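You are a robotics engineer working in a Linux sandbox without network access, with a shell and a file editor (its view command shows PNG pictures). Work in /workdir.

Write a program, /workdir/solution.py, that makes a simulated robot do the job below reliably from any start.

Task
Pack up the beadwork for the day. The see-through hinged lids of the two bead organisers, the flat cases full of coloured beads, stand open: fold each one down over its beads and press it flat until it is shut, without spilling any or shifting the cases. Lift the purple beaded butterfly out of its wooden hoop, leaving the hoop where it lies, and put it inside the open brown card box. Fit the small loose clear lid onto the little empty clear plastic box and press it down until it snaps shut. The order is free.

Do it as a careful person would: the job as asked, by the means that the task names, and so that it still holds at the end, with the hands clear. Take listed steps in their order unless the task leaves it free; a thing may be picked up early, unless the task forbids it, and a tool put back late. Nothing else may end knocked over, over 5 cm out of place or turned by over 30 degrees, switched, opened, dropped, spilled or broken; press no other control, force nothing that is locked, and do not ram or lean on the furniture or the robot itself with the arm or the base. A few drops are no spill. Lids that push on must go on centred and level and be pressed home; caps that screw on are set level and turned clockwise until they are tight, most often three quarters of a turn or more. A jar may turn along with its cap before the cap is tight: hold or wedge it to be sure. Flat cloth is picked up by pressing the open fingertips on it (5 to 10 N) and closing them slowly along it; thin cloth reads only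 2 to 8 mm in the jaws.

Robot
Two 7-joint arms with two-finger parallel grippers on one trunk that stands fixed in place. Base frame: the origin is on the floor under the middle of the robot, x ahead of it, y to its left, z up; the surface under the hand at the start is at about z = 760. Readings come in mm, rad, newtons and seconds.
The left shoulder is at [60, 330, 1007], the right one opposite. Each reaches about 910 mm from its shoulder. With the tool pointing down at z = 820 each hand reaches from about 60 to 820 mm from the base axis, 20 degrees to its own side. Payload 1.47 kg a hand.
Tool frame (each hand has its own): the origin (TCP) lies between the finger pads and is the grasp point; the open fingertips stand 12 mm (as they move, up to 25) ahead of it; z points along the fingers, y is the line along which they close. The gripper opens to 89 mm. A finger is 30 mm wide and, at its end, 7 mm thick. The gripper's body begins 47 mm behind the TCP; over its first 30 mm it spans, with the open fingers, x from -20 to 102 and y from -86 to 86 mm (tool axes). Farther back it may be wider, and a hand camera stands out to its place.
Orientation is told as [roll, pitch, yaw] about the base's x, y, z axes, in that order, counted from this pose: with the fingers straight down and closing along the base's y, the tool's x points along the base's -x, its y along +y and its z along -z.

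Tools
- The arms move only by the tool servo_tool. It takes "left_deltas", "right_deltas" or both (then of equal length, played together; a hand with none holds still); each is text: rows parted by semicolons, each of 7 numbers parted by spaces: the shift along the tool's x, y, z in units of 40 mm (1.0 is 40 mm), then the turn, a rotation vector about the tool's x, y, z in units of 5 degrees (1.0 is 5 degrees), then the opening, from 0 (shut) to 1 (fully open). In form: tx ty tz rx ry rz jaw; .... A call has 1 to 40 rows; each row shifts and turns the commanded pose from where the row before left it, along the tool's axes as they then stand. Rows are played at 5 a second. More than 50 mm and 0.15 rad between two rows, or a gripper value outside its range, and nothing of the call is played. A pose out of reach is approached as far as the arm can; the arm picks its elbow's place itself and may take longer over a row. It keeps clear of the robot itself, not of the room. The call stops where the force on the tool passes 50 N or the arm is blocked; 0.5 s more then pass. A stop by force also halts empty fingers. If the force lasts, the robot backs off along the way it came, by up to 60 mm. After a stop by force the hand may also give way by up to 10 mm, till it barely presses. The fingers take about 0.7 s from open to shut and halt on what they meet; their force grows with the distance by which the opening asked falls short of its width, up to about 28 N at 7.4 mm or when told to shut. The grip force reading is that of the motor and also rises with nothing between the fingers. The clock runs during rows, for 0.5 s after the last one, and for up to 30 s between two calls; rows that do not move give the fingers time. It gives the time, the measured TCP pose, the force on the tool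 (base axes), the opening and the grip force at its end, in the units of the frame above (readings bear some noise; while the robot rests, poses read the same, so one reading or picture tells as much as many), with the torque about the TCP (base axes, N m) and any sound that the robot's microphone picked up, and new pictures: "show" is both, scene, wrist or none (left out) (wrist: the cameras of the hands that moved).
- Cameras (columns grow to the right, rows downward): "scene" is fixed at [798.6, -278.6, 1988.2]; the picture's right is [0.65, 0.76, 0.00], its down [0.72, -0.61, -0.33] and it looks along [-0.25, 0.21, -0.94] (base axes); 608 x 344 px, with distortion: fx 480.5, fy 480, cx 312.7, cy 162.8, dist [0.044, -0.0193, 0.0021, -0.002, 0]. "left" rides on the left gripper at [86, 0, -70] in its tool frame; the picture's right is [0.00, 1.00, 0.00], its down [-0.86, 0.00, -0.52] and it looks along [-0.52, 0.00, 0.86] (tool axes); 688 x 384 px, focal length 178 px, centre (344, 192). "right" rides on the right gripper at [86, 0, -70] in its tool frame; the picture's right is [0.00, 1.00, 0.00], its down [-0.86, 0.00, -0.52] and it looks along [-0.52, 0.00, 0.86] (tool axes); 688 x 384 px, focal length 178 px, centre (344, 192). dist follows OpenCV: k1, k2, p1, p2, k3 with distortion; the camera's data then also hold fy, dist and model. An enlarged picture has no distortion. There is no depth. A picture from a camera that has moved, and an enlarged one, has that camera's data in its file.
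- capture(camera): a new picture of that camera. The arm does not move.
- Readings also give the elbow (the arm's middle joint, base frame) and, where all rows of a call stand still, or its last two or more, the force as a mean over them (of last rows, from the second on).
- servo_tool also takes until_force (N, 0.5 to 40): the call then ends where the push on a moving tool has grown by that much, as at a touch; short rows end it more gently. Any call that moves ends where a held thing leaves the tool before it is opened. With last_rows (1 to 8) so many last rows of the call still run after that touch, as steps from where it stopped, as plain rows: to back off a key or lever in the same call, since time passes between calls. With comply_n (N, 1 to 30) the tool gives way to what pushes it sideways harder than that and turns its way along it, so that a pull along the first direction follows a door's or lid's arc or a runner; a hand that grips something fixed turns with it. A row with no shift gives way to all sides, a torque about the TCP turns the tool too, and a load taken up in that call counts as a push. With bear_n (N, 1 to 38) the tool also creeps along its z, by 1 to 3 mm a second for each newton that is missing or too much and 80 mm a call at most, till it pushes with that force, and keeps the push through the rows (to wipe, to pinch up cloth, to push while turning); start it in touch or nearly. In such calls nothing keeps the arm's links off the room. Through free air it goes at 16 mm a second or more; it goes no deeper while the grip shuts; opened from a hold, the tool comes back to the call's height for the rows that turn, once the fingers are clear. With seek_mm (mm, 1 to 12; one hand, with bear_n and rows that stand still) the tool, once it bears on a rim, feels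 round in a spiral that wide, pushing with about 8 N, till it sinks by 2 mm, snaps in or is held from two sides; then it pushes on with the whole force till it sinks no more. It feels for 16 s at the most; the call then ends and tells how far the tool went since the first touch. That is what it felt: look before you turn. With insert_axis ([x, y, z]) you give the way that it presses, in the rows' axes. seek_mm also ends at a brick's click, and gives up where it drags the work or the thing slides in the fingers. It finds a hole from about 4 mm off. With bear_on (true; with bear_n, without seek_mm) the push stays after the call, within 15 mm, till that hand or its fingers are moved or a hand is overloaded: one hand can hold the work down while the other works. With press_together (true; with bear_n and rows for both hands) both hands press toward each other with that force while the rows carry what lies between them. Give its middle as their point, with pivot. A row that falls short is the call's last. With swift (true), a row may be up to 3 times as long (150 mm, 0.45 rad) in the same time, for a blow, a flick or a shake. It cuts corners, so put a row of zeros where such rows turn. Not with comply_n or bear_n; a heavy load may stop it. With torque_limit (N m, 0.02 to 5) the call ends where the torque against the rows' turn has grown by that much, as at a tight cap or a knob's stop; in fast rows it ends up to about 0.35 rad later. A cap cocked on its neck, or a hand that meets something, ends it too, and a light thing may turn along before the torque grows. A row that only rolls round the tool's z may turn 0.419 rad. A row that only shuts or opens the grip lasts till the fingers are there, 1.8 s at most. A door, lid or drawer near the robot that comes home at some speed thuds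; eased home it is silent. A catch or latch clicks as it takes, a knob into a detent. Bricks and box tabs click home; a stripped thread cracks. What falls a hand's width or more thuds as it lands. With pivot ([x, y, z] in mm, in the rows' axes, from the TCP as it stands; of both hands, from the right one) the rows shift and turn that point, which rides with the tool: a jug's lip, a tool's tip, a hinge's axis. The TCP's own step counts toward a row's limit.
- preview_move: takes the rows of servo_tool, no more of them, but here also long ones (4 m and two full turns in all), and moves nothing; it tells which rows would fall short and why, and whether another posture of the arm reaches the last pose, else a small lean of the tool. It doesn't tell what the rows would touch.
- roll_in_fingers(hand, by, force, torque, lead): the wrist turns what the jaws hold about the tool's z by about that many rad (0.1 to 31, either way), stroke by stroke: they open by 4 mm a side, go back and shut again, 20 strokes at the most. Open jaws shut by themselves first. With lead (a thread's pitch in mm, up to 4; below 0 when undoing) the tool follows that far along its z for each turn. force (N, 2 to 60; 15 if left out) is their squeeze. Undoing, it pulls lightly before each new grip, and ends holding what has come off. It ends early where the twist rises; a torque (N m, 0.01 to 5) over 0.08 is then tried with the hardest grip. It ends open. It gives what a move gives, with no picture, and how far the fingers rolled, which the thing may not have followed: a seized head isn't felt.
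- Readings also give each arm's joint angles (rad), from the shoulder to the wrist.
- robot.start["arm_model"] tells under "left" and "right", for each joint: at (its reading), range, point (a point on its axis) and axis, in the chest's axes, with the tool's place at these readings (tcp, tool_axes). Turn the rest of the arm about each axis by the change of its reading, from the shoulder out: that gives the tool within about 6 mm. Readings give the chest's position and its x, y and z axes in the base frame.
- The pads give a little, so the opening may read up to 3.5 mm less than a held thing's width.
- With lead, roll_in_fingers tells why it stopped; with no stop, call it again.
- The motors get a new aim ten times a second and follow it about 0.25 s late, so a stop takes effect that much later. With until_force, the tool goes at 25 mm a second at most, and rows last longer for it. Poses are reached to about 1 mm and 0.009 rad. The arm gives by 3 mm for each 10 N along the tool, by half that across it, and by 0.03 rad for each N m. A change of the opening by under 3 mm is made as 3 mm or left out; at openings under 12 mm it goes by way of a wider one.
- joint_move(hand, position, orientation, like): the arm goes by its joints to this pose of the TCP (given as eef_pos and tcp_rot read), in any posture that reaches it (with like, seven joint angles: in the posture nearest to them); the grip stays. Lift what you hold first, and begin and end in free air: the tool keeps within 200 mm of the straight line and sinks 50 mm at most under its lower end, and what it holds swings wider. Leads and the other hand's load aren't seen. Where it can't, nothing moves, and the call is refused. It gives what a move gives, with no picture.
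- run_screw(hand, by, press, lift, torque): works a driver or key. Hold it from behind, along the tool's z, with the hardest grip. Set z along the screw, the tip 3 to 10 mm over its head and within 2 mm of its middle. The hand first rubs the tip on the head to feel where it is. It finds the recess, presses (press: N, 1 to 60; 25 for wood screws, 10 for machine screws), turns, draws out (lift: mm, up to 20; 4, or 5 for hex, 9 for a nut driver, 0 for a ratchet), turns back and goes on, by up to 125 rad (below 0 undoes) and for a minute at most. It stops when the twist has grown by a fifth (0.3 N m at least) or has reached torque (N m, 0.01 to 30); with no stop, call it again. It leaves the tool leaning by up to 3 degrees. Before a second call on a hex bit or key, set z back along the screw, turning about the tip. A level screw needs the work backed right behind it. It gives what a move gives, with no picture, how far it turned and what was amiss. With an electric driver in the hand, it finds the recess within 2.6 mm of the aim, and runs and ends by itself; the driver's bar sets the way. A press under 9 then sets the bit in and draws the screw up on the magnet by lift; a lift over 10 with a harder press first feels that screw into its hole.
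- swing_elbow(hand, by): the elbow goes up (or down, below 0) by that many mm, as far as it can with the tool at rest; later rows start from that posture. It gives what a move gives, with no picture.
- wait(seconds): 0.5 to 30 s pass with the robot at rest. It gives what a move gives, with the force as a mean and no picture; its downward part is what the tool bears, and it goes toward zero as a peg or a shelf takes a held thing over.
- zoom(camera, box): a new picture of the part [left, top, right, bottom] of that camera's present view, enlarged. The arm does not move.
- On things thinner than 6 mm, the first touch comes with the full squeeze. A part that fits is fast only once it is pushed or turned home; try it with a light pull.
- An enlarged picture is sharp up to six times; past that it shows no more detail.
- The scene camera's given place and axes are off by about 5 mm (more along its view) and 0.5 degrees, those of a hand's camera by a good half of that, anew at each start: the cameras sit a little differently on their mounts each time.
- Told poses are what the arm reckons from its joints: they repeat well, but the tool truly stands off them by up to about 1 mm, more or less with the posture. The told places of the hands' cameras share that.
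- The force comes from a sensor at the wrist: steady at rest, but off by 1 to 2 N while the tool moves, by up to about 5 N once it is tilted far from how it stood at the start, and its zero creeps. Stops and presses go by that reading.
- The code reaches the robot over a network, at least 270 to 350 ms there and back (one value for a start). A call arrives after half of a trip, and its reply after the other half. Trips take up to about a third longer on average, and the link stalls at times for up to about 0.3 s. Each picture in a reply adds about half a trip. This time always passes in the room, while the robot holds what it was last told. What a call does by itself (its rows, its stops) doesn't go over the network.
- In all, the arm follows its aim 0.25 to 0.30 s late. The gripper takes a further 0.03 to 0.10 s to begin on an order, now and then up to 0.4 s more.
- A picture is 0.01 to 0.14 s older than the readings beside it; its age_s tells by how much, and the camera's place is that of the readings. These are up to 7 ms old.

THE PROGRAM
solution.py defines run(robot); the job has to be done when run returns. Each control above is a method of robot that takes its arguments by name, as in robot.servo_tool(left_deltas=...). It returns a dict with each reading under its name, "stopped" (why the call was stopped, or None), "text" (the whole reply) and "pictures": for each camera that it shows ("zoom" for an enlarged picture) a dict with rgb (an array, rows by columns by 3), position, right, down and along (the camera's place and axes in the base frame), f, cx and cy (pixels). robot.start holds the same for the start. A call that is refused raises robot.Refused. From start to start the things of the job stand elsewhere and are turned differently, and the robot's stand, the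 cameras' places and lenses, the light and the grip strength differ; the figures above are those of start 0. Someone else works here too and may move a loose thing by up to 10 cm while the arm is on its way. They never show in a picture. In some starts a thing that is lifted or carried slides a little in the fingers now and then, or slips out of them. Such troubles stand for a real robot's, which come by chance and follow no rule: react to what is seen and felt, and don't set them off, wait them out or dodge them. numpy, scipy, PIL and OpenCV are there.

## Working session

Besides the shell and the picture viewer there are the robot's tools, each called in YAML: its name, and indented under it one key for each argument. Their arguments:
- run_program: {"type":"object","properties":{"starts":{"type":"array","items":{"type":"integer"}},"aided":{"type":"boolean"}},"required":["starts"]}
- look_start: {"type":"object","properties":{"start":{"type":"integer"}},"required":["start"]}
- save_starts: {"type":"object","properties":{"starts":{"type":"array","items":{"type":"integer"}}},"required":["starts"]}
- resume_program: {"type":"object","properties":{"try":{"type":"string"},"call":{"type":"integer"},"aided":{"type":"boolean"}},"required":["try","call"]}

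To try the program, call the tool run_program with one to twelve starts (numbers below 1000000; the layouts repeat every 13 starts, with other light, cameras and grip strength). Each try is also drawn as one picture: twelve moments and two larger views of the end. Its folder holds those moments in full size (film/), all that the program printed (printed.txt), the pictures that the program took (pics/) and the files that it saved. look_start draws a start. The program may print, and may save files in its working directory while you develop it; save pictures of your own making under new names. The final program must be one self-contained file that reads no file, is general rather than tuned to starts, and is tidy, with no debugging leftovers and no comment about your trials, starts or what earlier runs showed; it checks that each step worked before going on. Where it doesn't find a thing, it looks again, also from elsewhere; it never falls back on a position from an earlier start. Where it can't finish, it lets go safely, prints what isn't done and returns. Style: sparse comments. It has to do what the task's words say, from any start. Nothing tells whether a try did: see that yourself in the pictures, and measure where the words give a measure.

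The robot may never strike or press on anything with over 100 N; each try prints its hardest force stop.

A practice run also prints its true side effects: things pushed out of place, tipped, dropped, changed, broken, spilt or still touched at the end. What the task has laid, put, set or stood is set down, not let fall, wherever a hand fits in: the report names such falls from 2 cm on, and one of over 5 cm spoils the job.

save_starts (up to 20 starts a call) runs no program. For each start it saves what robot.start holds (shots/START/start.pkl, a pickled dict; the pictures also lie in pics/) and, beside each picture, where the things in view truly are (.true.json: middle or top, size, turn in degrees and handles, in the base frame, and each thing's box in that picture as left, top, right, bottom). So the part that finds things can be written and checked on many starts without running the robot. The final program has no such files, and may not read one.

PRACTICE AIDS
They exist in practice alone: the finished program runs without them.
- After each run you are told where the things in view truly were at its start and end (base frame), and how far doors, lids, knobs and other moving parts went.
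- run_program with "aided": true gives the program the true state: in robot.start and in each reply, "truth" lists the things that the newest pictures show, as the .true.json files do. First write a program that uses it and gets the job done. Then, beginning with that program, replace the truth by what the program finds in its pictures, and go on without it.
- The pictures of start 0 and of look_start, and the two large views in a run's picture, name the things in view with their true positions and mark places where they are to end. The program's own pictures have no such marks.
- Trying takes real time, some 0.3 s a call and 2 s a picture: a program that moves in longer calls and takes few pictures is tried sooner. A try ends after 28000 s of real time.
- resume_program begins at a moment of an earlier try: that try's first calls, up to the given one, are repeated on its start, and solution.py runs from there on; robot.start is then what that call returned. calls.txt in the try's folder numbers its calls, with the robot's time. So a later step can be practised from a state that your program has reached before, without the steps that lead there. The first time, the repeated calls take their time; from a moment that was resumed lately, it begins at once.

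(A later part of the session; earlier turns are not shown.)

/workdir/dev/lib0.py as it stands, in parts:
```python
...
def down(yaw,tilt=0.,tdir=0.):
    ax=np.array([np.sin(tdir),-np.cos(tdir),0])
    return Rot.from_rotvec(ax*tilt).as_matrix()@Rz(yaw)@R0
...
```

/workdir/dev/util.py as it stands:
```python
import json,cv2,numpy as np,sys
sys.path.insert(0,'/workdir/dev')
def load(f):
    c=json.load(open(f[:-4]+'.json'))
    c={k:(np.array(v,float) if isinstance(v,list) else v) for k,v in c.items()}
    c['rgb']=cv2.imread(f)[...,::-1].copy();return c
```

```bash
cd /workdir; cat > dev/core.py <<'E'
"""Packs up the beadwork: shuts both organisers, boxes the butterfly, snaps the small lid on."""
import cv2
import numpy as np
from scipy.optimize import least_squares, minimize
from scipy.spatial.transform import Rotation

UP = np.array([0.0, 0.0, 1.0])
FLIP = np.diag([-1.0, 1.0, -1.0])
rad = np.radians


class Failed(Exception):
    pass


# ---------------------------------------------------------------- geometry

def turn(vector):
    return Rotation.from_rotvec(vector).as_matrix()


def spin(angle):
    return turn(angle * UP)


def toward(angle):
    return np.array([np.cos(angle), np.sin(angle), 0.0])


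def bearing(vector):
    return np.arctan2(vector[1], vector[0])


def wrap(angle, period=2 * np.pi):
    return (angle + period / 2) % period - period / 2


def point(xy, z):
    return np.array([xy[0], xy[1], z], float)


def tool(heading, lean=0.0):
    """Fingers down, camera on the side of heading, fingertips leaning that way."""
    return spin(heading) @ turn([0, -lean, 0]) @ spin(np.pi) @ FLIP


def tip_length(opening):
    return np.interp(opening, [0, 22, 40, 53, 67, 89], [24.8, 25.5, 24.2, 22.6, 19.5, 12.2])


# ---------------------------------------------------------------- pictures

class View:
    """A picture and the camera that took it."""

    def __init__(self, picture, origin=None, axes=None):
        self.rgb = picture["rgb"]
        self.origin = np.array(picture["position"], float) if origin is None else origin
        self.axes = np.array([picture[k] for k in ("right", "down", "along")], float) if axes is None else axes
        self.focal = np.array([picture["f"], picture.get("fy", picture["f"])], float)
        self.centre = np.array([picture["cx"], picture["cy"]], float)
        self.dist = picture.get("dist")

    def project(self, points):
        d = (np.asarray(points, float) - self.origin) @ self.axes.T
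        depth = np.maximum(d[..., 2], 1e-3)
        x, y = d[..., 0] / depth, d[..., 1] / depth
        if self.dist is not None:
            k1, k2, p1, p2, k3 = self.dist
            r2 = np.minimum(x * x + y * y, 2.0)
            k = 1 + r2 * (k1 + r2 * (k2 + r2 * k3))
            x, y = (x * k + 2 * p1 * x * y + p2 * (r2 + 2 * x * x),
                    y * k + 2 * p2 * x * y + p1 * (r2 + 2 * y * y))
        return np.stack([x, y], -1) * self.focal + self.centre

    def sample(self, points, image=None):
        """Values of the picture at these places; NaN outside it."""
        image = self.rgb.astype(np.float32) if image is None else image
        uv = np.clip(self.project(points) - 0.5, -9, 9999).astype(np.float32)
        return cv2.remap(image, uv[..., 0], uv[..., 1], cv2.INTER_LINEAR,
                         borderMode=cv2.BORDER_CONSTANT, borderValue=(np.nan,) * 4)


def enlarge(robot, camera, view, points):
    """Zooms on the part of the view that holds these places."""
    size = np.array(view.rgb.shape[1::-1], float)
    uv = np.clip(view.project(points), 0, size)
    low, high = uv.min(0), uv.max(0)
    half = size / 2 * np.clip(((high - low) / size).max(), 1 / 6, 1)
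    middle = np.clip((low + high) / 2, half, size - half)
    box = np.round(np.r_[middle - half, middle + half]).astype(int).tolist()
    return robot.zoom(camera=camera, box=box)["pictures"]["zoom"]


def square(centre, half):
    return np.asarray(centre) + half * np.array([[1, 1, 0], [1, -1, 0], [-1, -1, 0], [-1, 1, 0]])


# ---------------------------------------------------------------- arms

class Arm:
    def __init__(self, robot, side):
        self.robot, self.side = robot, side
        self.sign = 1 if side == "left" else -1
        self.shoulder = np.add(robot.start["chest position"], robot.start["arm_model"][side]["point"][0])
        self.read(robot.start)
        self.jaw = min(1.0, self.width / 89)
        self.resync()
        self.lens = View(robot.start["pictures"][side])
        self.mount = self.R.T @ (self.lens.origin - self.p)
        self.mount_axes = self.lens.axes @ self.R
        self.calibrated = False

    def read(self, reply):
        self.reply = reply
        self.p = np.array(reply[self.side + "_eef_pos"], float)
        self.R = Rotation.from_euler("xyz", reply[self.side + "_tcp_rot"]).as_matrix() @ FLIP
        self.width = reply[self.side + "_width"]
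        self.force = np.array(reply[self.side + "_ft_force"], float)

    def resync(self):
        self.aim_p, self.aim_R = self.p.copy(), self.R.copy()

    def outward(self, place):
        return bearing(np.asarray(place) - self.shoulder)

    def reaches(self, p, R, margin=0.0):
        v = p - 247 * R[:, 2] - self.shoulder
        along = v @ R[:, 2]
        return np.hypot(np.linalg.norm(v - along * R[:, 2]) - 76, along) <= 640 - margin

    def rows(self, way, step, angle):
        p, R, rows = self.aim_p, self.aim_R, []
        for goal, goal_R in way:
            goal_R = R if goal_R is None else goal_R
            twist = Rotation.from_matrix(R.T @ goal_R).as_rotvec()
            n = max(1, int(np.ceil(max(np.linalg.norm(goal - p) / step, np.linalg.norm(twist) / angle))))
            for _ in range(n):
                rows.append([*(R.T @ (goal - p) / n / 40), *(np.degrees(twist / n) / 5), self.jaw])
                R = R @ turn(twist / n)
            p = np.array(goal, float)
        return rows, p, R

    def text(self, rows):
        return {self.side + "_deltas": "; ".join(" ".join("%.5f" % v for v in row) for row in rows)}

    def follow(self, way, step=45.0, angle=0.14, **options):
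        """Goes through these poses; gives the reason of a stop, or None."""
        rows, self.aim_p, self.aim_R = self.rows(way, step, angle)
        for i in range(0, len(rows), 40):
            self.read(self.robot.servo_tool(**self.text(rows[i:i + 40]), **options))
            if self.reply["stopped"]:
                self.aim_p = self.p.copy()
                return self.reply["stopped"]
        return None

    def move(self, p, R=None, **options):
        return self.follow([(np.asarray(p, float), R)], **options)

    def grip(self, opening):
        self.jaw = opening / 89
        return self.move(self.aim_p)

    def swing(self, p, R):
        angles = Rotation.from_matrix(R @ FLIP).as_euler("xyz")
        self.read(self.robot.joint_move(hand=self.side, position=[float(v) for v in p],
                                        orientation=[float(v) for v in angles]))
        self.aim_p, self.aim_R = np.array(p, float), R

    def look(self, points):
        """An enlarged picture of these places from the hand's camera."""
        self.lens.origin, self.lens.axes = self.p + self.R @ self.mount, self.mount_axes @ self.R.T
        return View(enlarge(self.robot, self.side, self.lens, points), self.lens.origin, self.lens.axes)

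    def over(self, place, height):
        """A pose that holds the camera above the place."""
        heading = self.outward(place)
        away = np.linalg.norm((place - self.shoulder)[:2])
        R = tool(heading, rad(np.clip((away - 330) / 6, 0, 31)))
        p = place + height * UP - R @ self.mount + toward(heading) * max(0, 340 - away)
        while not self.reaches(p, R, 10):
            p = p - 10 * toward(heading)
        return p, R
E
cat > dev/s1.py <<'E'
import pickle
def run(robot):
    T={}
    def upd(o):
        for t in o.get('truth',[]): T[t['name']+('_top' if 'top' in t else '')]=t
    upd(robot.start)
    L,A=Arm(robot,'left'),Arm(robot,'right');log={}
    def park(a,first=False):
        p=np.array([260,580*a.sign,1120.]);R=tool(a.outward(p))
        if first:
            a.jaw=0.62;a.move(point(a.p,max(a.p[2],1120)));a.swing(p,R)
        else: a.follow([(point(a.p,1080),None),(p,R)])
    park(L,True);park(A,True)
    o=robot.capture(camera='scene');upd(o);sv=View(o['pictures']['scene']);log['scene']=sv.__dict__
    for k,c in enumerate([(330,-130),(330,220),(720,50)]):
        log['scene%d'%k]=View(enlarge(robot,'scene',sv,square(point(c,770),170 if k<2 else 230))).__dict__
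    def snap(a,name,P,half):
        v=a.look(square(P,half));log[name]=dict(v.__dict__,p=a.p,R=a.R,w=a.width,side=a.side);print(name,a.p,np.round(a.p-a.aim_p,1),a.reply['stopped'])
    def fingers(a,name):
        t=tip_length(a.width);pts=a.p+np.array([[15,50,t+6],[15,-50,t+6],[-15,50,t-10],[-15,-50,t-10]])@a.R.T
        v=a.look(pts);log[name]=dict(v.__dict__,p=a.p,R=a.R,w=a.width,side=a.side)
    H=np.array(T['cut bead organiser lid']['pivot'])-[663,-59,781]
    P=np.array(T['brown gift box']['centre']);P[2]=795
    L.move(*L.over(P,260));snap(L,'brown',P,125);fingers(L,'fl')
    P=H+[679,190,785];L.move(*L.over(P,330));snap(L,'seed',P,170)
    P=H+[782,65,777];L.move(*L.over(P,300));snap(L,'fly',P,110);snap(L,'wide_l',P,900)
    park(L)
    P=H+[698,-22,785];A.move(*A.over(P,330));snap(A,'cut',P,170)
    P=H+[430,-110,765];A.follow([A.over(P,330)]);snap(A,'wide_r',P,200);A.move(*A.over(P,200));snap(A,'lid',P,60);fingers(A,'fr')
    o=robot.capture(camera='right');upd(o)
    P=np.array(T['small findings box']['centre']);P[2]=777;A.move(*A.over(P,200));snap(A,'box',P,60)
    log['T']=T;log['H']=H
    pickle.dump(log,open('log.pkl','wb'))
E
cat dev/core.py dev/s1.py > solution.py; python -c "
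import sys;sys.path.insert(0,'dev')
from core import *
import lib0
print(np.abs(tool(0.3,0.4)-lib0.down(np.pi+0.3,0.4,0.3)).max())"
```

```text
3.3306690738754696e-16
```

run_program:
  starts: [0,1,3,4,5,7]
  aided: true

```text
start 0: the program ran to its end; ended at 44 s after 27 calls; force stops 0; side effects: none; picture: runs/019_start0/film.png
truly, at the start (base frame, mm): cut bead organiser lid middle [709.0, -113.0, 831.0], turned to 91.0 degrees (shut 0.0, open 180.0); seed bead organiser lid middle [676.0, 189.0, 846.0], turned to 91.0 degrees (shut 0.0, open 180.0); beaded felt butterfly middle [828.0, 15.0, 777.0], turned -90.0 degrees; brown gift box top [312.0, 259.0, 761.0], turned 69.0 degrees; small findings box middle [306.0, 87.0, 769.0], turned 149.0 degrees; spray bottle trigger middle [398.0, -747.0, 935.0], turned to -0.0 degrees (shut 0.0, open 20.0); spray bottle middle [435.0, -747.0, 870.0], turned 0.0 degrees; brown gift box lid middle [420.0, -630.0, 767.0], turned -90.0 degrees; brown gift box middle [312.0, 259.0, 777.0], turned 69.0 degrees; rubber stamp middle [305.0, -740.0, 799.0], turned -10.0 degrees; iron heat dial middle [715.0, -670.0, 844.0], turned to 0.0 degrees (shut 0.0, open 270.0); order card middle [295.0, -625.0, 760.0], turned -93.0 degrees; ink pad lid middle [373.0, -832.0, 762.0], turned to 180.0 degrees (shut 0.0, open 180.0); hand vacuum power button middle [744.0, -832.0, 912.0], slid to -0.0 (shut 0.0, open 2.0); iron middle [700.0, -670.0, 841.0], turned 0.0 degrees; ink pad middle [299.0, -832.0, 766.0], turned -90.0 degrees
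truly, at the end (base frame, mm): cut bead organiser lid middle [709.0, -113.0, 831.0], turned to 91.0 degrees (shut 0.0, open 180.0); seed bead organiser lid middle [676.0, 189.0, 846.0], turned to 91.0 degrees (shut 0.0, open 180.0); beaded felt butterfly middle [828.0, 15.0, 777.0], turned -90.0 degrees; brown gift box top [312.0, 259.0, 761.0], turned 69.0 degrees; small findings box middle [306.0, 87.0, 769.0], turned 149.0 degrees; brown gift box middle [312.0, 259.0, 777.0], turned 69.0 degrees; small findings box lid middle [480.0, -160.0, 763.0], turned -90.0 degrees; lilac floss skein middle [356.0, 774.0, 768.0], turned -101.0 degrees
truly, parts that move: cut bead organiser lid turns from 0 (shut) to 180 (open) degrees: 91 at the start, 91 to 91 on the way, 91 at the end; seed bead organiser lid turns from 0 (shut) to 180 (open) degrees: 91 at the start, 91 to 91 on the way, 91 at the end; spray bottle trigger turns from 0 (shut) to 20 (open) degrees: -0 at the start, -0 to -0 on the way, -0 at the end; iron heat dial turns from 0 (shut) to 270 (open) degrees: 0 at the start, 0 to 0 on the way, 0 at the end; ink pad lid turns from 0 (shut) to 180 (open) degrees: 180 at the start, 180 to 180 on the way, 180 at the end; hand vacuum power button slides from 0 (shut) to 2 (open) mm: -0 at the start, -0 to -0 on the way, -0 at the end; embroidery hoop thumbscrew turns from 0 (shut) to 1440 (open) degrees: -0 at the start, -0 to -0 on the way, -0 at the end
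brown [304.1 261.8 984.7] [-0.6 -0.3 -0.2] None
seed [ 692.9  151.3 1010.6] [0.1 0.  0.1] None
fly [796.5  29.8 972.7] [-0.8 -0.4  0.2] None
wide_l [796.5  29.8 972.7] [-0.8 -0.4  0.2] None
cut [ 711.4  -87.1 1010.8] [-0.6 -1.4  0.2] None
wide_r [ 427.7 -181.4  999.6] [0.4 0.2 0.3] None
lid [ 426.5 -181.5  869.5] [-0.8  0.1  0.2] None
box [281.9  44.7 876.7] [ 0.1 -0.8  0.1] None

start 1: the program ran to its end; ended at 42 s after 27 calls; force stops 0; side effects: none; picture: runs/019_start1/film.png
truly, at the start (base frame, mm): cut bead organiser lid middle [659.0, -113.0, 831.0], turned to 91.0 degrees (shut 0.0, open 180.0); seed bead organiser lid middle [626.0, 189.0, 846.0], turned to 91.0 degrees (shut 0.0, open 180.0); beaded felt butterfly middle [778.0, 15.0, 777.0], turned -90.0 degrees; brown gift box top [302.0, 291.0, 761.0], turned -11.0 degrees; small findings box middle [335.0, -69.0, 769.0], turned -35.0 degrees; brown gift box middle [302.0, 291.0, 777.0], turned -11.0 degrees; small findings box lid middle [430.0, -160.0, 763.0], turned -90.0 degrees; tailor's chalk middle [562.0, -293.0, 763.0], turned -55.0 degrees
truly, at the end (base frame, mm): cut bead organiser lid middle [659.0, -113.0, 831.0], turned to 91.0 degrees (shut 0.0, open 180.0); seed bead organiser lid middle [626.0, 189.0, 846.0], turned to 91.0 degrees (shut 0.0, open 180.0); beaded felt butterfly middle [778.0, 15.0, 777.0], turned -90.0 degrees; brown gift box top [302.0, 291.0, 761.0], turned -11.0 degrees; small findings box middle [335.0, -69.0, 769.0], turned -35.0 degrees; small findings box lid middle [430.0, -160.0, 763.0], turned -90.0 degrees; tailor's chalk middle [562.0, -293.0, 763.0], turned -55.0 degrees; lilac floss skein middle [306.0,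 774.0, 768.0], turned -101.0 degrees; coral floss skein middle [495.0, 512.0, 767.0], turned -92.0 degrees; brown gift box middle [302.0, 291.0, 777.0], turned -11.0 degrees; cut bead organiser middle [698.0, -72.0, 775.0], turned 137.0 degrees; teal floss skein middle [519.0, 510.0, 767.0], turned -89.0 degrees; black felt sheet middle [674.0, 52.0, 764.0], turned -90.0 degrees
truly, parts that move: cut bead organiser lid turns from 0 (shut) to 180 (open) degrees: 91 at the start, 91 to 91 on the way, 91 at the end; seed bead organiser lid turns from 0 (shut) to 180 (open) degrees: 91 at the start, 91 to 91 on the way, 91 at the end; ink pad lid turns from 0 (shut) to 180 (open) degrees: 180 at the start, 180 to 180 on the way, 180 at the end; embroidery hoop thumbscrew turns from 0 (shut) to 1440 (open) degrees: -0 at the start, -0 to -0 on the way, -0 at the end
brown [310.6 288.8 984.6] [-0.3 -0.4 -0.5] None
seed [ 642.7  151.1 1011. ] [-0.2  0.4  0.2] None
fly [746.9  30.  972.5] [-0.5  0.3 -0.3] None
wide_l [746.9  30.  972.5] [-0.5  0.3 -0.3] None
cut [ 662.5  -86.5 1011.3] [ 0.3 -0.8  0.3] None
wide_r [ 367.1 -187.3 1008.7] [-0.1  0.8  0.6] None
lid [ 367.2 -187.1  878.3] [-0.   1.   0.2] None
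box [ 279.8 -120.3  896.5] [0.1 0.3 0.5] None

start 3: the program ran to its end; ended at 38 s after 27 calls; force stops 0; side effects: none; picture: runs/019_start3/film.png
truly, at the start (base frame, mm): cut bead organiser lid middle [709.0, -163.0, 831.0], turned to 91.0 degrees (shut 0.0, open 180.0); seed bead organiser lid middle [676.0, 139.0, 846.0], turned to 91.0 degrees (shut 0.0, open 180.0); beaded felt butterfly middle [828.0, -35.0, 777.0], turned -90.0 degrees; brown gift box top [408.0, 25.0, 761.0], turned 169.0 degrees; small findings box middle [288.0, -244.0, 769.0], turned 39.0 degrees; small findings box lid middle [480.0, -210.0, 763.0], turned -90.0 degrees; brown gift box middle [408.0, 25.0, 777.0], turned 169.0 degrees; tailor's chalk middle [612.0, -344.0, 763.0], turned -55.0 degrees
truly, at the end (base frame, mm): cut bead organiser lid middle [709.0, -163.0, 831.0], turned to 91.0 degrees (shut 0.0, open 180.0); seed bead organiser lid middle [676.0, 139.0, 846.0], turned to 91.0 degrees (shut 0.0, open 180.0); beaded felt butterfly middle [828.0, -35.0, 777.0], turned -90.0 degrees; brown gift box top [408.0, 25.0, 761.0], turned 169.0 degrees; small findings box middle [288.0, -244.0, 769.0], turned 39.0 degrees; small findings box lid middle [480.0, -210.0, 763.0], turned -90.0 degrees; embroidery hoop inner ring middle [821.0, -18.0, 769.0], turned -93.0 degrees; embroidery hoop outer ring middle [828.0, -19.0, 769.0], turned -93.0 degrees; grid mat middle [758.0, 0.0, 761.0], turned -90.0 degrees; black felt sheet middle [724.0, 2.0, 764.0], turned -90.0 degrees; purple felt offcut middle [816.0, 75.0, 765.0], turned -90.0 degrees; blue floss bobbin middle [855.0, 68.0, 767.0], turned -30.0 degrees; cut bead organiser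 middle [748.0, -122.0, 775.0], turned 137.0 degrees; seed bead organiser middle [729.0, 90.0, 775.0], turned 47.0 degrees; brown gift box middle [408.0, 25.0, 777.0], turned 169.0 degrees; purple felt strip middle [912.0, -107.0, 764.0], its own corners [[827.0, -95.0, 765.0], [827.0, -121.0, 765.0], [997.0, -118.0, 764.0], [997.0, -92.0, 764.0]], 100% lying open
truly, parts that move: cut bead organiser lid turns from 0 (shut) to 180 (open) degrees: 91 at the start, 91 to 91 on the way, 91 at the end; seed bead organiser lid turns from 0 (shut) to 180 (open) degrees: 91 at the start, 91 to 91 on the way, 91 at the end; embroidery hoop thumbscrew turns from 0 (shut) to 1440 (open) degrees: -0 at the start, -0 to -0 on the way, -0 at the end
brown [366.7  60.9 957.8] [-0.4 -0.1  0.2] None
seed [ 691.8  103.5 1010.2] [-0.7  0.3 -0.1] None
fly [788.2 -13.5 971.5] [ 0.3  0.5 -0.8] None
wide_l [788.2 -13.5 971.5] [ 0.3  0.5 -0.8] None
cut [ 711.2 -134.7 1012.1] [-0.4 -1.3  0.8] None
wide_r [ 421.4 -228.4 1003.7] [-0.2 -1.3  0.9] None
lid [ 422.1 -226.7  873. ] [0.5 0.4 0.2] None
box [ 297.9 -240.8  908.6] [ 0.2 -0.   0.8] None

start 4: the program ran to its end; ended at 43 s after 27 calls; force stops 0; side effects: none; picture: runs/019_start4/film.png
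truly, at the start (base frame, mm): cut bead organiser lid middle [659.0, -113.0, 831.0], turned to 91.0 degrees (shut 0.0, open 180.0); seed bead organiser lid middle [626.0, 189.0, 846.0], turned to 91.0 degrees (shut 0.0, open 180.0); beaded felt butterfly middle [778.0, 15.0, 777.0], turned -90.0 degrees; brown gift box top [272.0, 135.0, 761.0], turned 109.0 degrees; small findings box middle [329.0, -144.0, 769.0], turned -176.0 degrees; small findings box lid middle [430.0, -160.0, 763.0], turned -90.0 degrees; tailor's chalk middle [562.0, -294.0, 763.0], turned -55.0 degrees; brown gift box middle [272.0, 135.0, 777.0], turned 109.0 degrees; cut bead organiser middle [698.0, -72.0, 775.0], turned 137.0 degrees; black felt sheet middle [674.0, 52.0, 764.0], turned -90.0 degrees
truly, at the end (base frame, mm): cut bead organiser lid middle [659.0, -113.0, 831.0], turned to 91.0 degrees (shut 0.0, open 180.0); seed bead organiser lid middle [626.0, 189.0, 846.0], turned to 91.0 degrees (shut 0.0, open 180.0); beaded felt butterfly middle [778.0, 15.0, 777.0], turned -90.0 degrees; brown gift box top [272.0, 135.0, 761.0], turned 109.0 degrees; small findings box middle [329.0, -144.0, 769.0], turned -176.0 degrees; small findings box lid middle [430.0, -160.0, 763.0], turned -90.0 degrees; tailor's chalk middle [562.0, -294.0, 763.0], turned -55.0 degrees; brown gift box middle [272.0, 135.0, 777.0], turned 109.0 degrees; lilac floss skein middle [306.0, 774.0, 768.0], turned -101.0 degrees; coral floss skein middle [495.0, 512.0, 767.0], turned -92.0 degrees; teal floss skein middle [519.0, 510.0, 767.0], turned -89.0 degrees
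truly, parts that move: cut bead organiser lid turns from 0 (shut) to 180 (open) degrees: 91 at the start, 91 to 91 on the way, 91 at the end; seed bead organiser lid turns from 0 (shut) to 180 (open) degrees: 91 at the start, 91 to 91 on the way, 91 at the end; spray bottle trigger turns from 0 (shut) to 20 (open) degrees: -0 at the start, -0 to -0 on the way, -0 at the end; ink pad lid turns from 0 (shut) to 180 (open) degrees: 180 at the start, 180 to 180 on the way, 180 at the end; embroidery hoop thumbscrew turns from 0 (shut) to 1440 (open) degrees: -0 at the start, -0 to -0 on the way, -0 at the end
brown [247.1 158.3 985.5] [0.4 1.  0.1] None
seed [ 642.5  149.5 1011.8] [-0.3 -0.9  0.6] None
fly [746.9  29.5 974. ] [-0.4  0.1  0.8] None
wide_l [746.9  29.5 974. ] [-0.4  0.1  0.8] None
cut [ 662.2  -87.2 1011.9] [-0.  -1.3  0.9] None
wide_r [ 367.  -188.4 1008.6] [-0.2 -0.1  0.5] None
lid [ 367.3 -188.   879.1] [0.1 0.3 1. ] None
box [ 268.3 -184.6  909. ] [0.1 0.8 1.4] None

start 5: the program crashed; ended at 11 s after 8 calls; force stops 0; side effects: none; picture: runs/019_start5/film.png
truly, at the start (base frame, mm): cut bead organiser lid middle [659.0, -113.0, 831.0], turned to 91.0 degrees (shut 0.0, open 180.0); seed bead organiser lid middle [626.0, 189.0, 846.0], turned to 91.0 degrees (shut 0.0, open 180.0); beaded felt butterfly middle [778.0, 15.0, 777.0], turned -90.0 degrees; brown gift box top [288.0, -65.0, 761.0], turned 66.0 degrees; small findings box middle [378.0, 173.0, 769.0], turned 138.0 degrees; spray bottle trigger middle [348.0, -747.0, 935.0], turned to -0.0 degrees (shut 0.0, open 20.0); spray bottle middle [385.0, -747.0, 870.0], turned 0.0 degrees; brown gift box lid middle [370.0, -630.0, 767.0], turned -90.0 degrees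; iron heat dial middle [665.0, -670.0, 844.0], turned to 0.0 degrees (shut 0.0, open 270.0); rubber stamp middle [255.0, -740.0, 799.0], turned -10.0 degrees; iron middle [650.0, -670.0, 841.0], turned 0.0 degrees; ink pad lid middle [323.0, -832.0, 762.0], turned to 180.0 degrees (shut 0.0, open 180.0); order card middle [245.0, -625.0, 760.0], turned -93.0 degrees; silicone iron rest middle [650.0, -670.0, 762.0], turned -90.0 degrees; hand vacuum middle [614.0, -832.0, 836.0], turned 0.0 degrees; ink pad middle [249.0, -832.0, 766.0], turned -90.0 degrees
truly, at the end (base frame, mm): cut bead organiser lid middle [659.0, -113.0, 831.0], turned to 91.0 degrees (shut 0.0, open 180.0); seed bead organiser lid middle [626.0, 189.0, 846.0], turned to 91.0 degrees (shut 0.0, open 180.0); beaded felt butterfly middle [778.0, 15.0, 777.0], turned -90.0 degrees; brown gift box top [288.0, -65.0, 761.0], turned 66.0 degrees; small findings box middle [378.0, 173.0, 769.0], turned 138.0 degrees; spray bottle trigger middle [348.0, -747.0, 935.0], turned to -0.0 degrees (shut 0.0, open 20.0); spray bottle middle [385.0, -747.0, 870.0], turned 0.0 degrees; order card middle [245.0, -625.0, 760.0], turned -93.0 degrees; brown gift box lid middle [370.0, -630.0, 767.0], turned -90.0 degrees; rubber stamp middle [255.0, -740.0, 799.0], turned -10.0 degrees; lilac floss skein middle [306.0, 774.0, 768.0], turned -101.0 degrees; coral floss skein middle [495.0, 512.0, 767.0], turned -92.0 degrees; ink pad middle [249.0, -832.0, 766.0], turned -90.0 degrees; ink pad lid middle [323.0, -832.0, 762.0], turned to 180.0 degrees (shut 0.0, open 180.0); teal floss skein middle [519.0, 510.0, 767.0], turned -89.0 degrees
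truly, parts that move: cut bead organiser lid turns from 0 (shut) to 180 (open) degrees: 91 at the start, 91 to 91 on the way, 91 at the end; seed bead organiser lid turns from 0 (shut) to 180 (open) degrees: 91 at the start, 91 to 91 on the way, 91 at the end; spray bottle trigger turns from 0 (shut) to 20 (open) degrees: -0 at the start, -0 to -0 on the way, -0 at the end; iron heat dial turns from 0 (shut) to 270 (open) degrees: 0 at the start, 0 to 0 on the way, 0 at the end; ink pad lid turns from 0 (shut) to 180 (open) degrees: 180 at the start, 180 to 180 on the way, 180 at the end
Traceback (most recent call last):
  File "solution.py", line 206, in run
    P=np.array(T['brown gift box']['centre']);P[2]=795
               ~^^^^^^^^^^^^^^^^^^
KeyError: 'brown gift box'

start 7: the program ran to its end; ended at 40 s after 27 calls; force stops 0; side effects: none; picture: runs/019_start7/film.png
truly, at the start (base frame, mm): cut bead organiser lid middle [659.0, -63.0, 831.0], turned to 91.0 degrees (shut 0.0, open 180.0); seed bead organiser lid middle [626.0, 239.0, 846.0], turned to 91.0 degrees (shut 0.0, open 180.0); beaded felt butterfly middle [778.0, 65.0, 777.0], turned -90.0 degrees; brown gift box top [315.0, 328.0, 761.0], turned -166.0 degrees; small findings box middle [345.0, -226.0, 769.0], turned -172.0 degrees; small findings box lid middle [430.0, -110.0, 763.0], turned -90.0 degrees; brown gift box middle [315.0, 328.0, 777.0], turned -166.0 degrees; tailor's chalk middle [562.0, -243.0, 763.0], turned -55.0 degrees; cut bead organiser middle [698.0, -22.0, 775.0], turned 137.0 degrees; seed bead organiser middle [679.0, 190.0, 775.0], turned 47.0 degrees; black felt sheet middle [674.0, 102.0, 764.0], turned -90.0 degrees; coral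 floss skein middle [495.0, 562.0, 767.0], turned -92.0 degrees
truly, at the end (base frame, mm): cut bead organiser lid middle [659.0, -63.0, 831.0], turned to 91.0 degrees (shut 0.0, open 180.0); seed bead organiser lid middle [626.0, 239.0, 846.0], turned to 91.0 degrees (shut 0.0, open 180.0); beaded felt butterfly middle [778.0, 65.0, 777.0], turned -90.0 degrees; brown gift box top [315.0, 328.0, 761.0], turned -166.0 degrees; small findings box middle [345.0, -226.0, 769.0], turned -172.0 degrees; small findings box lid middle [430.0, -110.0, 763.0], turned -90.0 degrees; tailor's chalk middle [562.0, -243.0, 763.0], turned -55.0 degrees; order card middle [245.0, -575.0, 760.0], turned -93.0 degrees; brown gift box lid middle [370.0, -580.0, 767.0], turned -90.0 degrees; coral floss skein middle [495.0, 562.0, 767.0], turned -92.0 degrees; lilac floss skein middle [306.0, 824.0, 768.0], turned -101.0 degrees; brown gift box middle [315.0, 328.0, 777.0], turned -166.0 degrees; teal floss skein middle [519.0, 560.0, 767.0], turned -89.0 degrees
truly, parts that move: cut bead organiser lid turns from 0 (shut) to 180 (open) degrees: 91 at the start, 91 to 91 on the way, 91 at the end; seed bead organiser lid turns from 0 (shut) to 180 (open) degrees: 91 at the start, 91 to 91 on the way, 91 at the end; embroidery hoop thumbscrew turns from 0 (shut) to 1440 (open) degrees: -0 at the start, -0 to -0 on the way, -0 at the end
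brown [313.5 326.5 985.1] [-0.4 -0.7 -0.2] None
seed [ 642.3  197.7 1011.1] [0.4 0.1 0.2] None
fly [746.5  76.8 972.5] [ 0.3 -0.5 -0.4] None
wide_l [746.5  76.8 972.5] [ 0.3 -0.5 -0.4] None
cut [ 663.7  -39.3 1011.7] [ 0.2 -1.2  0.2] None
wide_r [ 376.3 -140.7 1004.3] [0.2 0.8 0.2] None
lid [ 375.5 -141.4  874.1] [-0.6  0.1  0. ] None
box [ 298.1 -240.9  908.4] [-0.5  1.5  0.5] None
```

```bash
cd /workdir; cat > dev/dv.py <<'E'
import sys,pickle,json,glob,cv2,numpy as np
sys.path.insert(0,'/workdir/dev')
from core import *
np.set_printoptions(precision=2,suppress=True,linewidth=200)
def V(d):
    v=View.__new__(View);v.__dict__.update(d);return v
def logs():
    return {int(f.split('start')[1].split('/')[0]):pickle.load(open(f,'rb')) for f in sorted(glob.glob('/workdir/runs/019_*/log.pkl'))}
def tile(ims,cols,sc=1,out='/workdir/dev/t.png',names=None):
    ims=[np.nan_to_num(i) for i in ims];ims=[np.clip(i if i.ndim==3 else np.dstack([i]*3),0,255).astype(np.uint8) for i in ims]
    H=max(i.shape[0] for i in ims);W=max(i.shape[1] for i in ims);rows=(len(ims)+cols-1)//cols
    M=np.zeros((rows*H,cols*W,3),np.uint8)
    for k,i in enumerate(ims):
        i=np.ascontiguousarray(i)
        if names: cv2.putText(i,str(names[k]),(3,14),0,.5,(255,255,0),1)
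        M[k//cols*H:k//cols*H+i.shape[0],k%cols*W:k%cols*W+i.shape[1]]=i
    cv2.imwrite(out,cv2.resize(M[...,::-1],None,fx=sc,fy=sc,interpolation=cv2.INTER_AREA if sc<1 else cv2.INTER_CUBIC))
def shot(i,cam='scene'):
    s=pickle.load(open(f'/workdir/shots/{i}/start.pkl','rb'));return View(s['pictures'][cam])
def shot_truth(i):
    T={}
    for c in ['scene','left','right']:
        for t in json.load(open(f'/workdir/shots/{i}/pics/000_{c}.true.json'))['things']: T[t['name']+('_top' if 'top' in t else '')]=t
    return T
E
python - <<'E'
import sys;sys.path.insert(0,'dev')
from dv import *
G=logs()
tile([G[s][k]['rgb'] for s in [0,1,3,4,7] for k in ['scene','seed','cut']],3,0.85,names=[(s,k) for s in [0,1,3,4,7] for k in ['scene','seed','cut']])
ks=['brown','fl','lid','box']
tile([G[s][k]['rgb'] for s in [0,1,3,4,7] for k in ks],4,0.68,out='dev/t2.png',names=[(s,k) for s in [0,1,3,4,7] for k in ks])
E
```

```text
(no output)
```

View /workdir/dev/t.png

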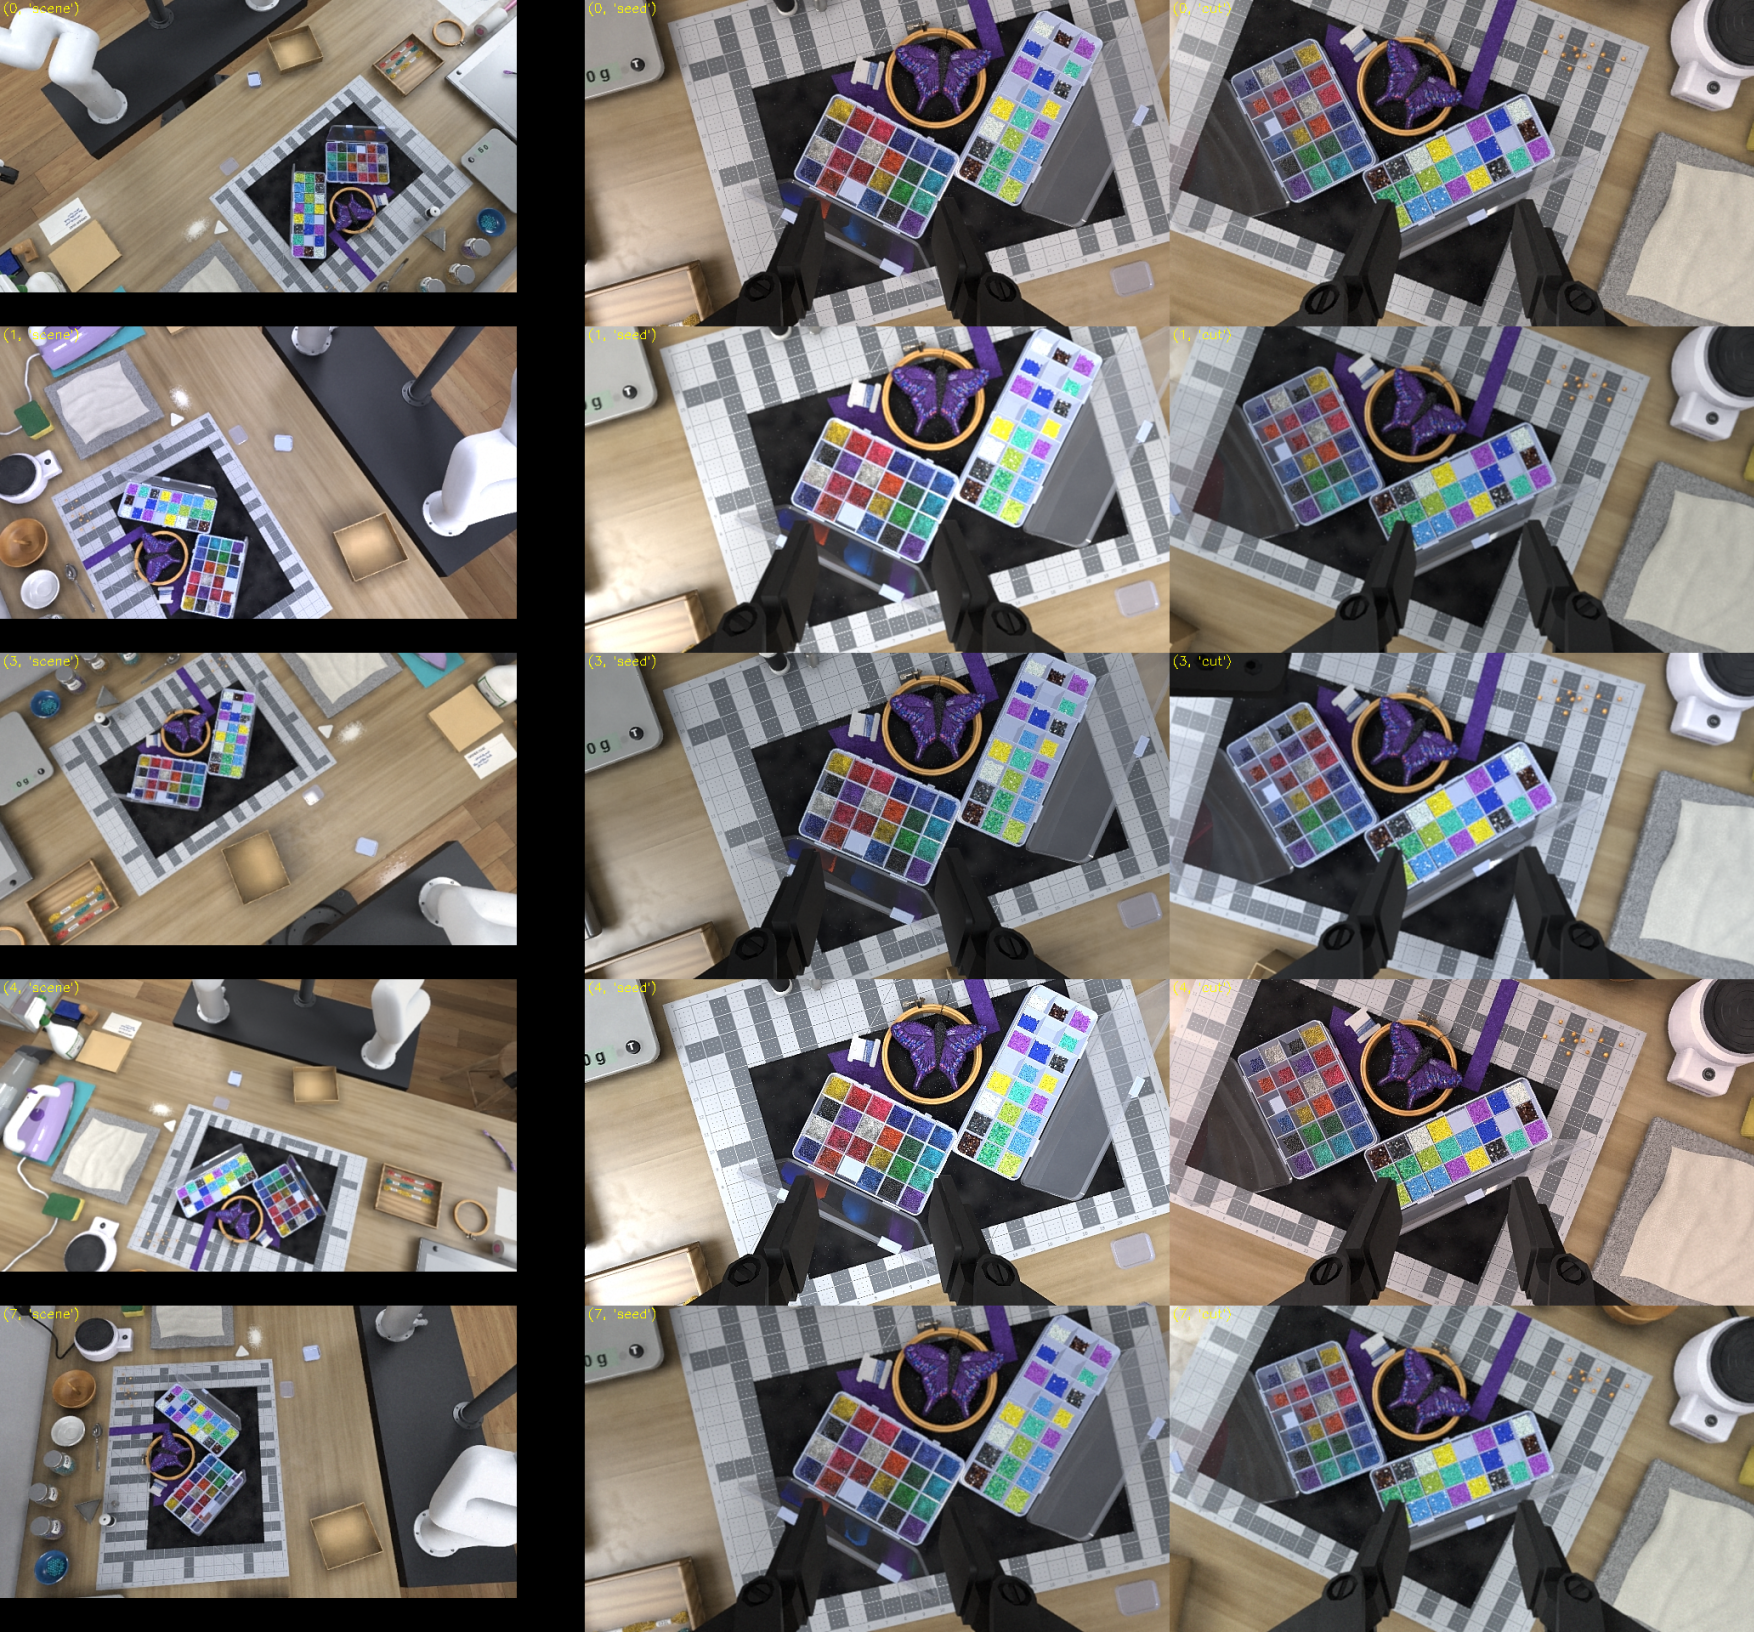

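View /workdir/dev/t2.png

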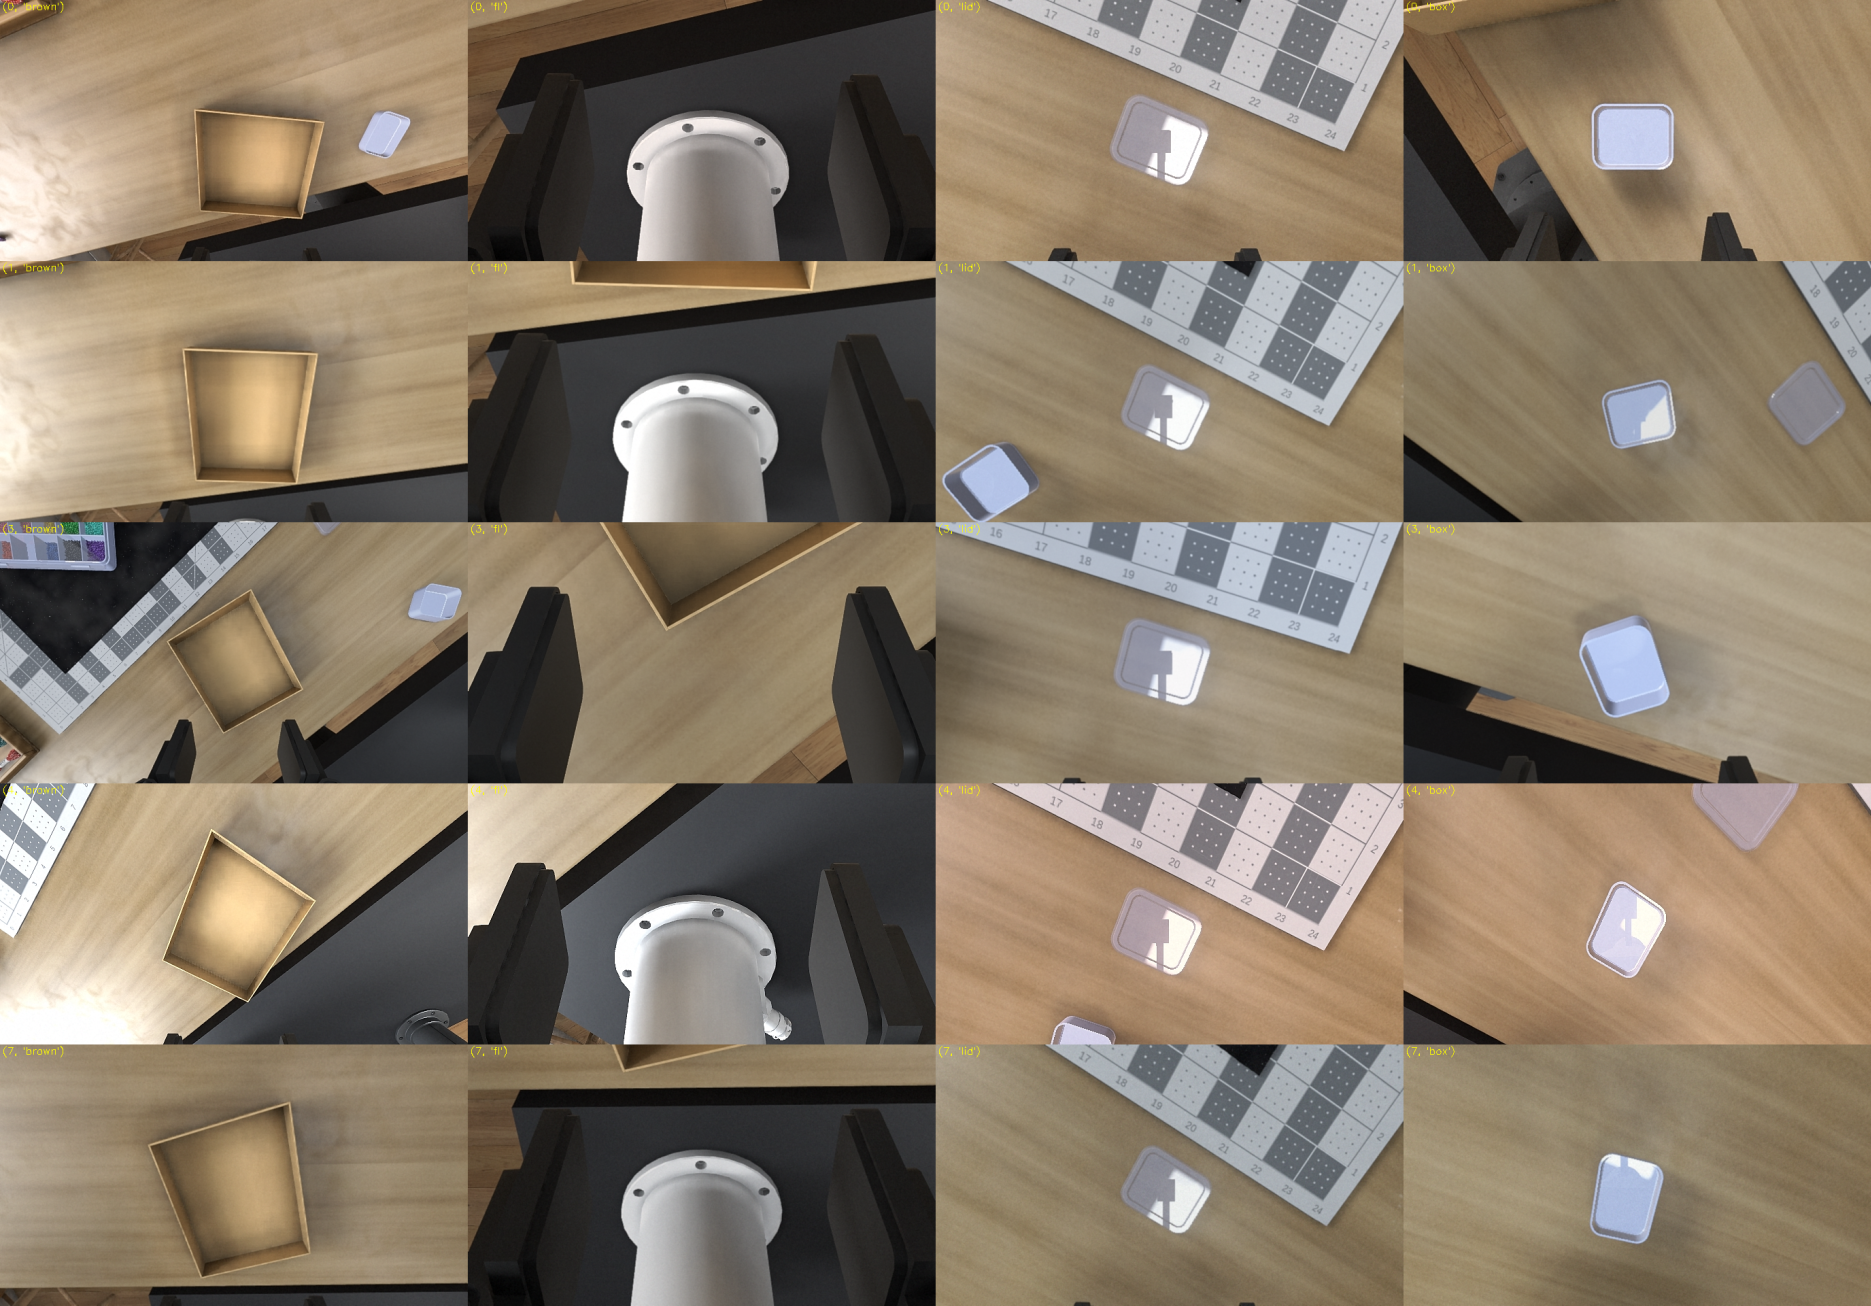

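```bash
cd /workdir; cat >> dev/dv.py <<'E'
def rect(v,C,a,hu,hv,res,z,slope=0,grid=10,gam=1):
    us=np.arange(hu,-hu,-res);vs=np.arange(hv,-hv,-res);U,W=np.meshgrid(us,vs,indexing='ij')
    P=point(C,z)+U[...,None]*(toward(a)+slope*UP)+W[...,None]*toward(a+np.pi/2)
    w=np.nan_to_num(v.sample(P));w=np.ascontiguousarray((255*(w/255)**gam).astype(np.uint8))
    if grid:
        for k in range(-200,200,grid):
            y=int(round((hu-k)/res));x=int(round((hv-k)/res))
            o=w.copy();cv2.line(o,(0,y),(3000,y),(0,255,0),1);cv2.line(o,(x,0),(x,3000),(0,255,0),1);w=cv2.addWeighted(w,.6,o,.4,0)
            cv2.putText(w,str(k),(2,y-2),0,.4,(255,255,0),1);cv2.putText(w,str(k),(x+2,12),0,.4,(255,255,0),1)
    return w
E
python - <<'E'
import sys;sys.path.insert(0,'dev')
from dv import *
from util import load
G=logs();g=G[0];H=g['H']
a=rect(V(g['seed']),H[:2]+[679,190],rad(-43),80,135,0.3,783,grid=20)
b=rect(V(g['fly']),H[:2]+[698,-22],rad(47),70,135,0.3,783,grid=20)
c=rect(View(load('runs/003_start2/pics/060_zoom.png')),[782,65],rad(-20),75,75,0.15,777,0.17,gam=.7)
tile([np.vstack([a,b]),c],2)
E
```

```text
(no output)
```

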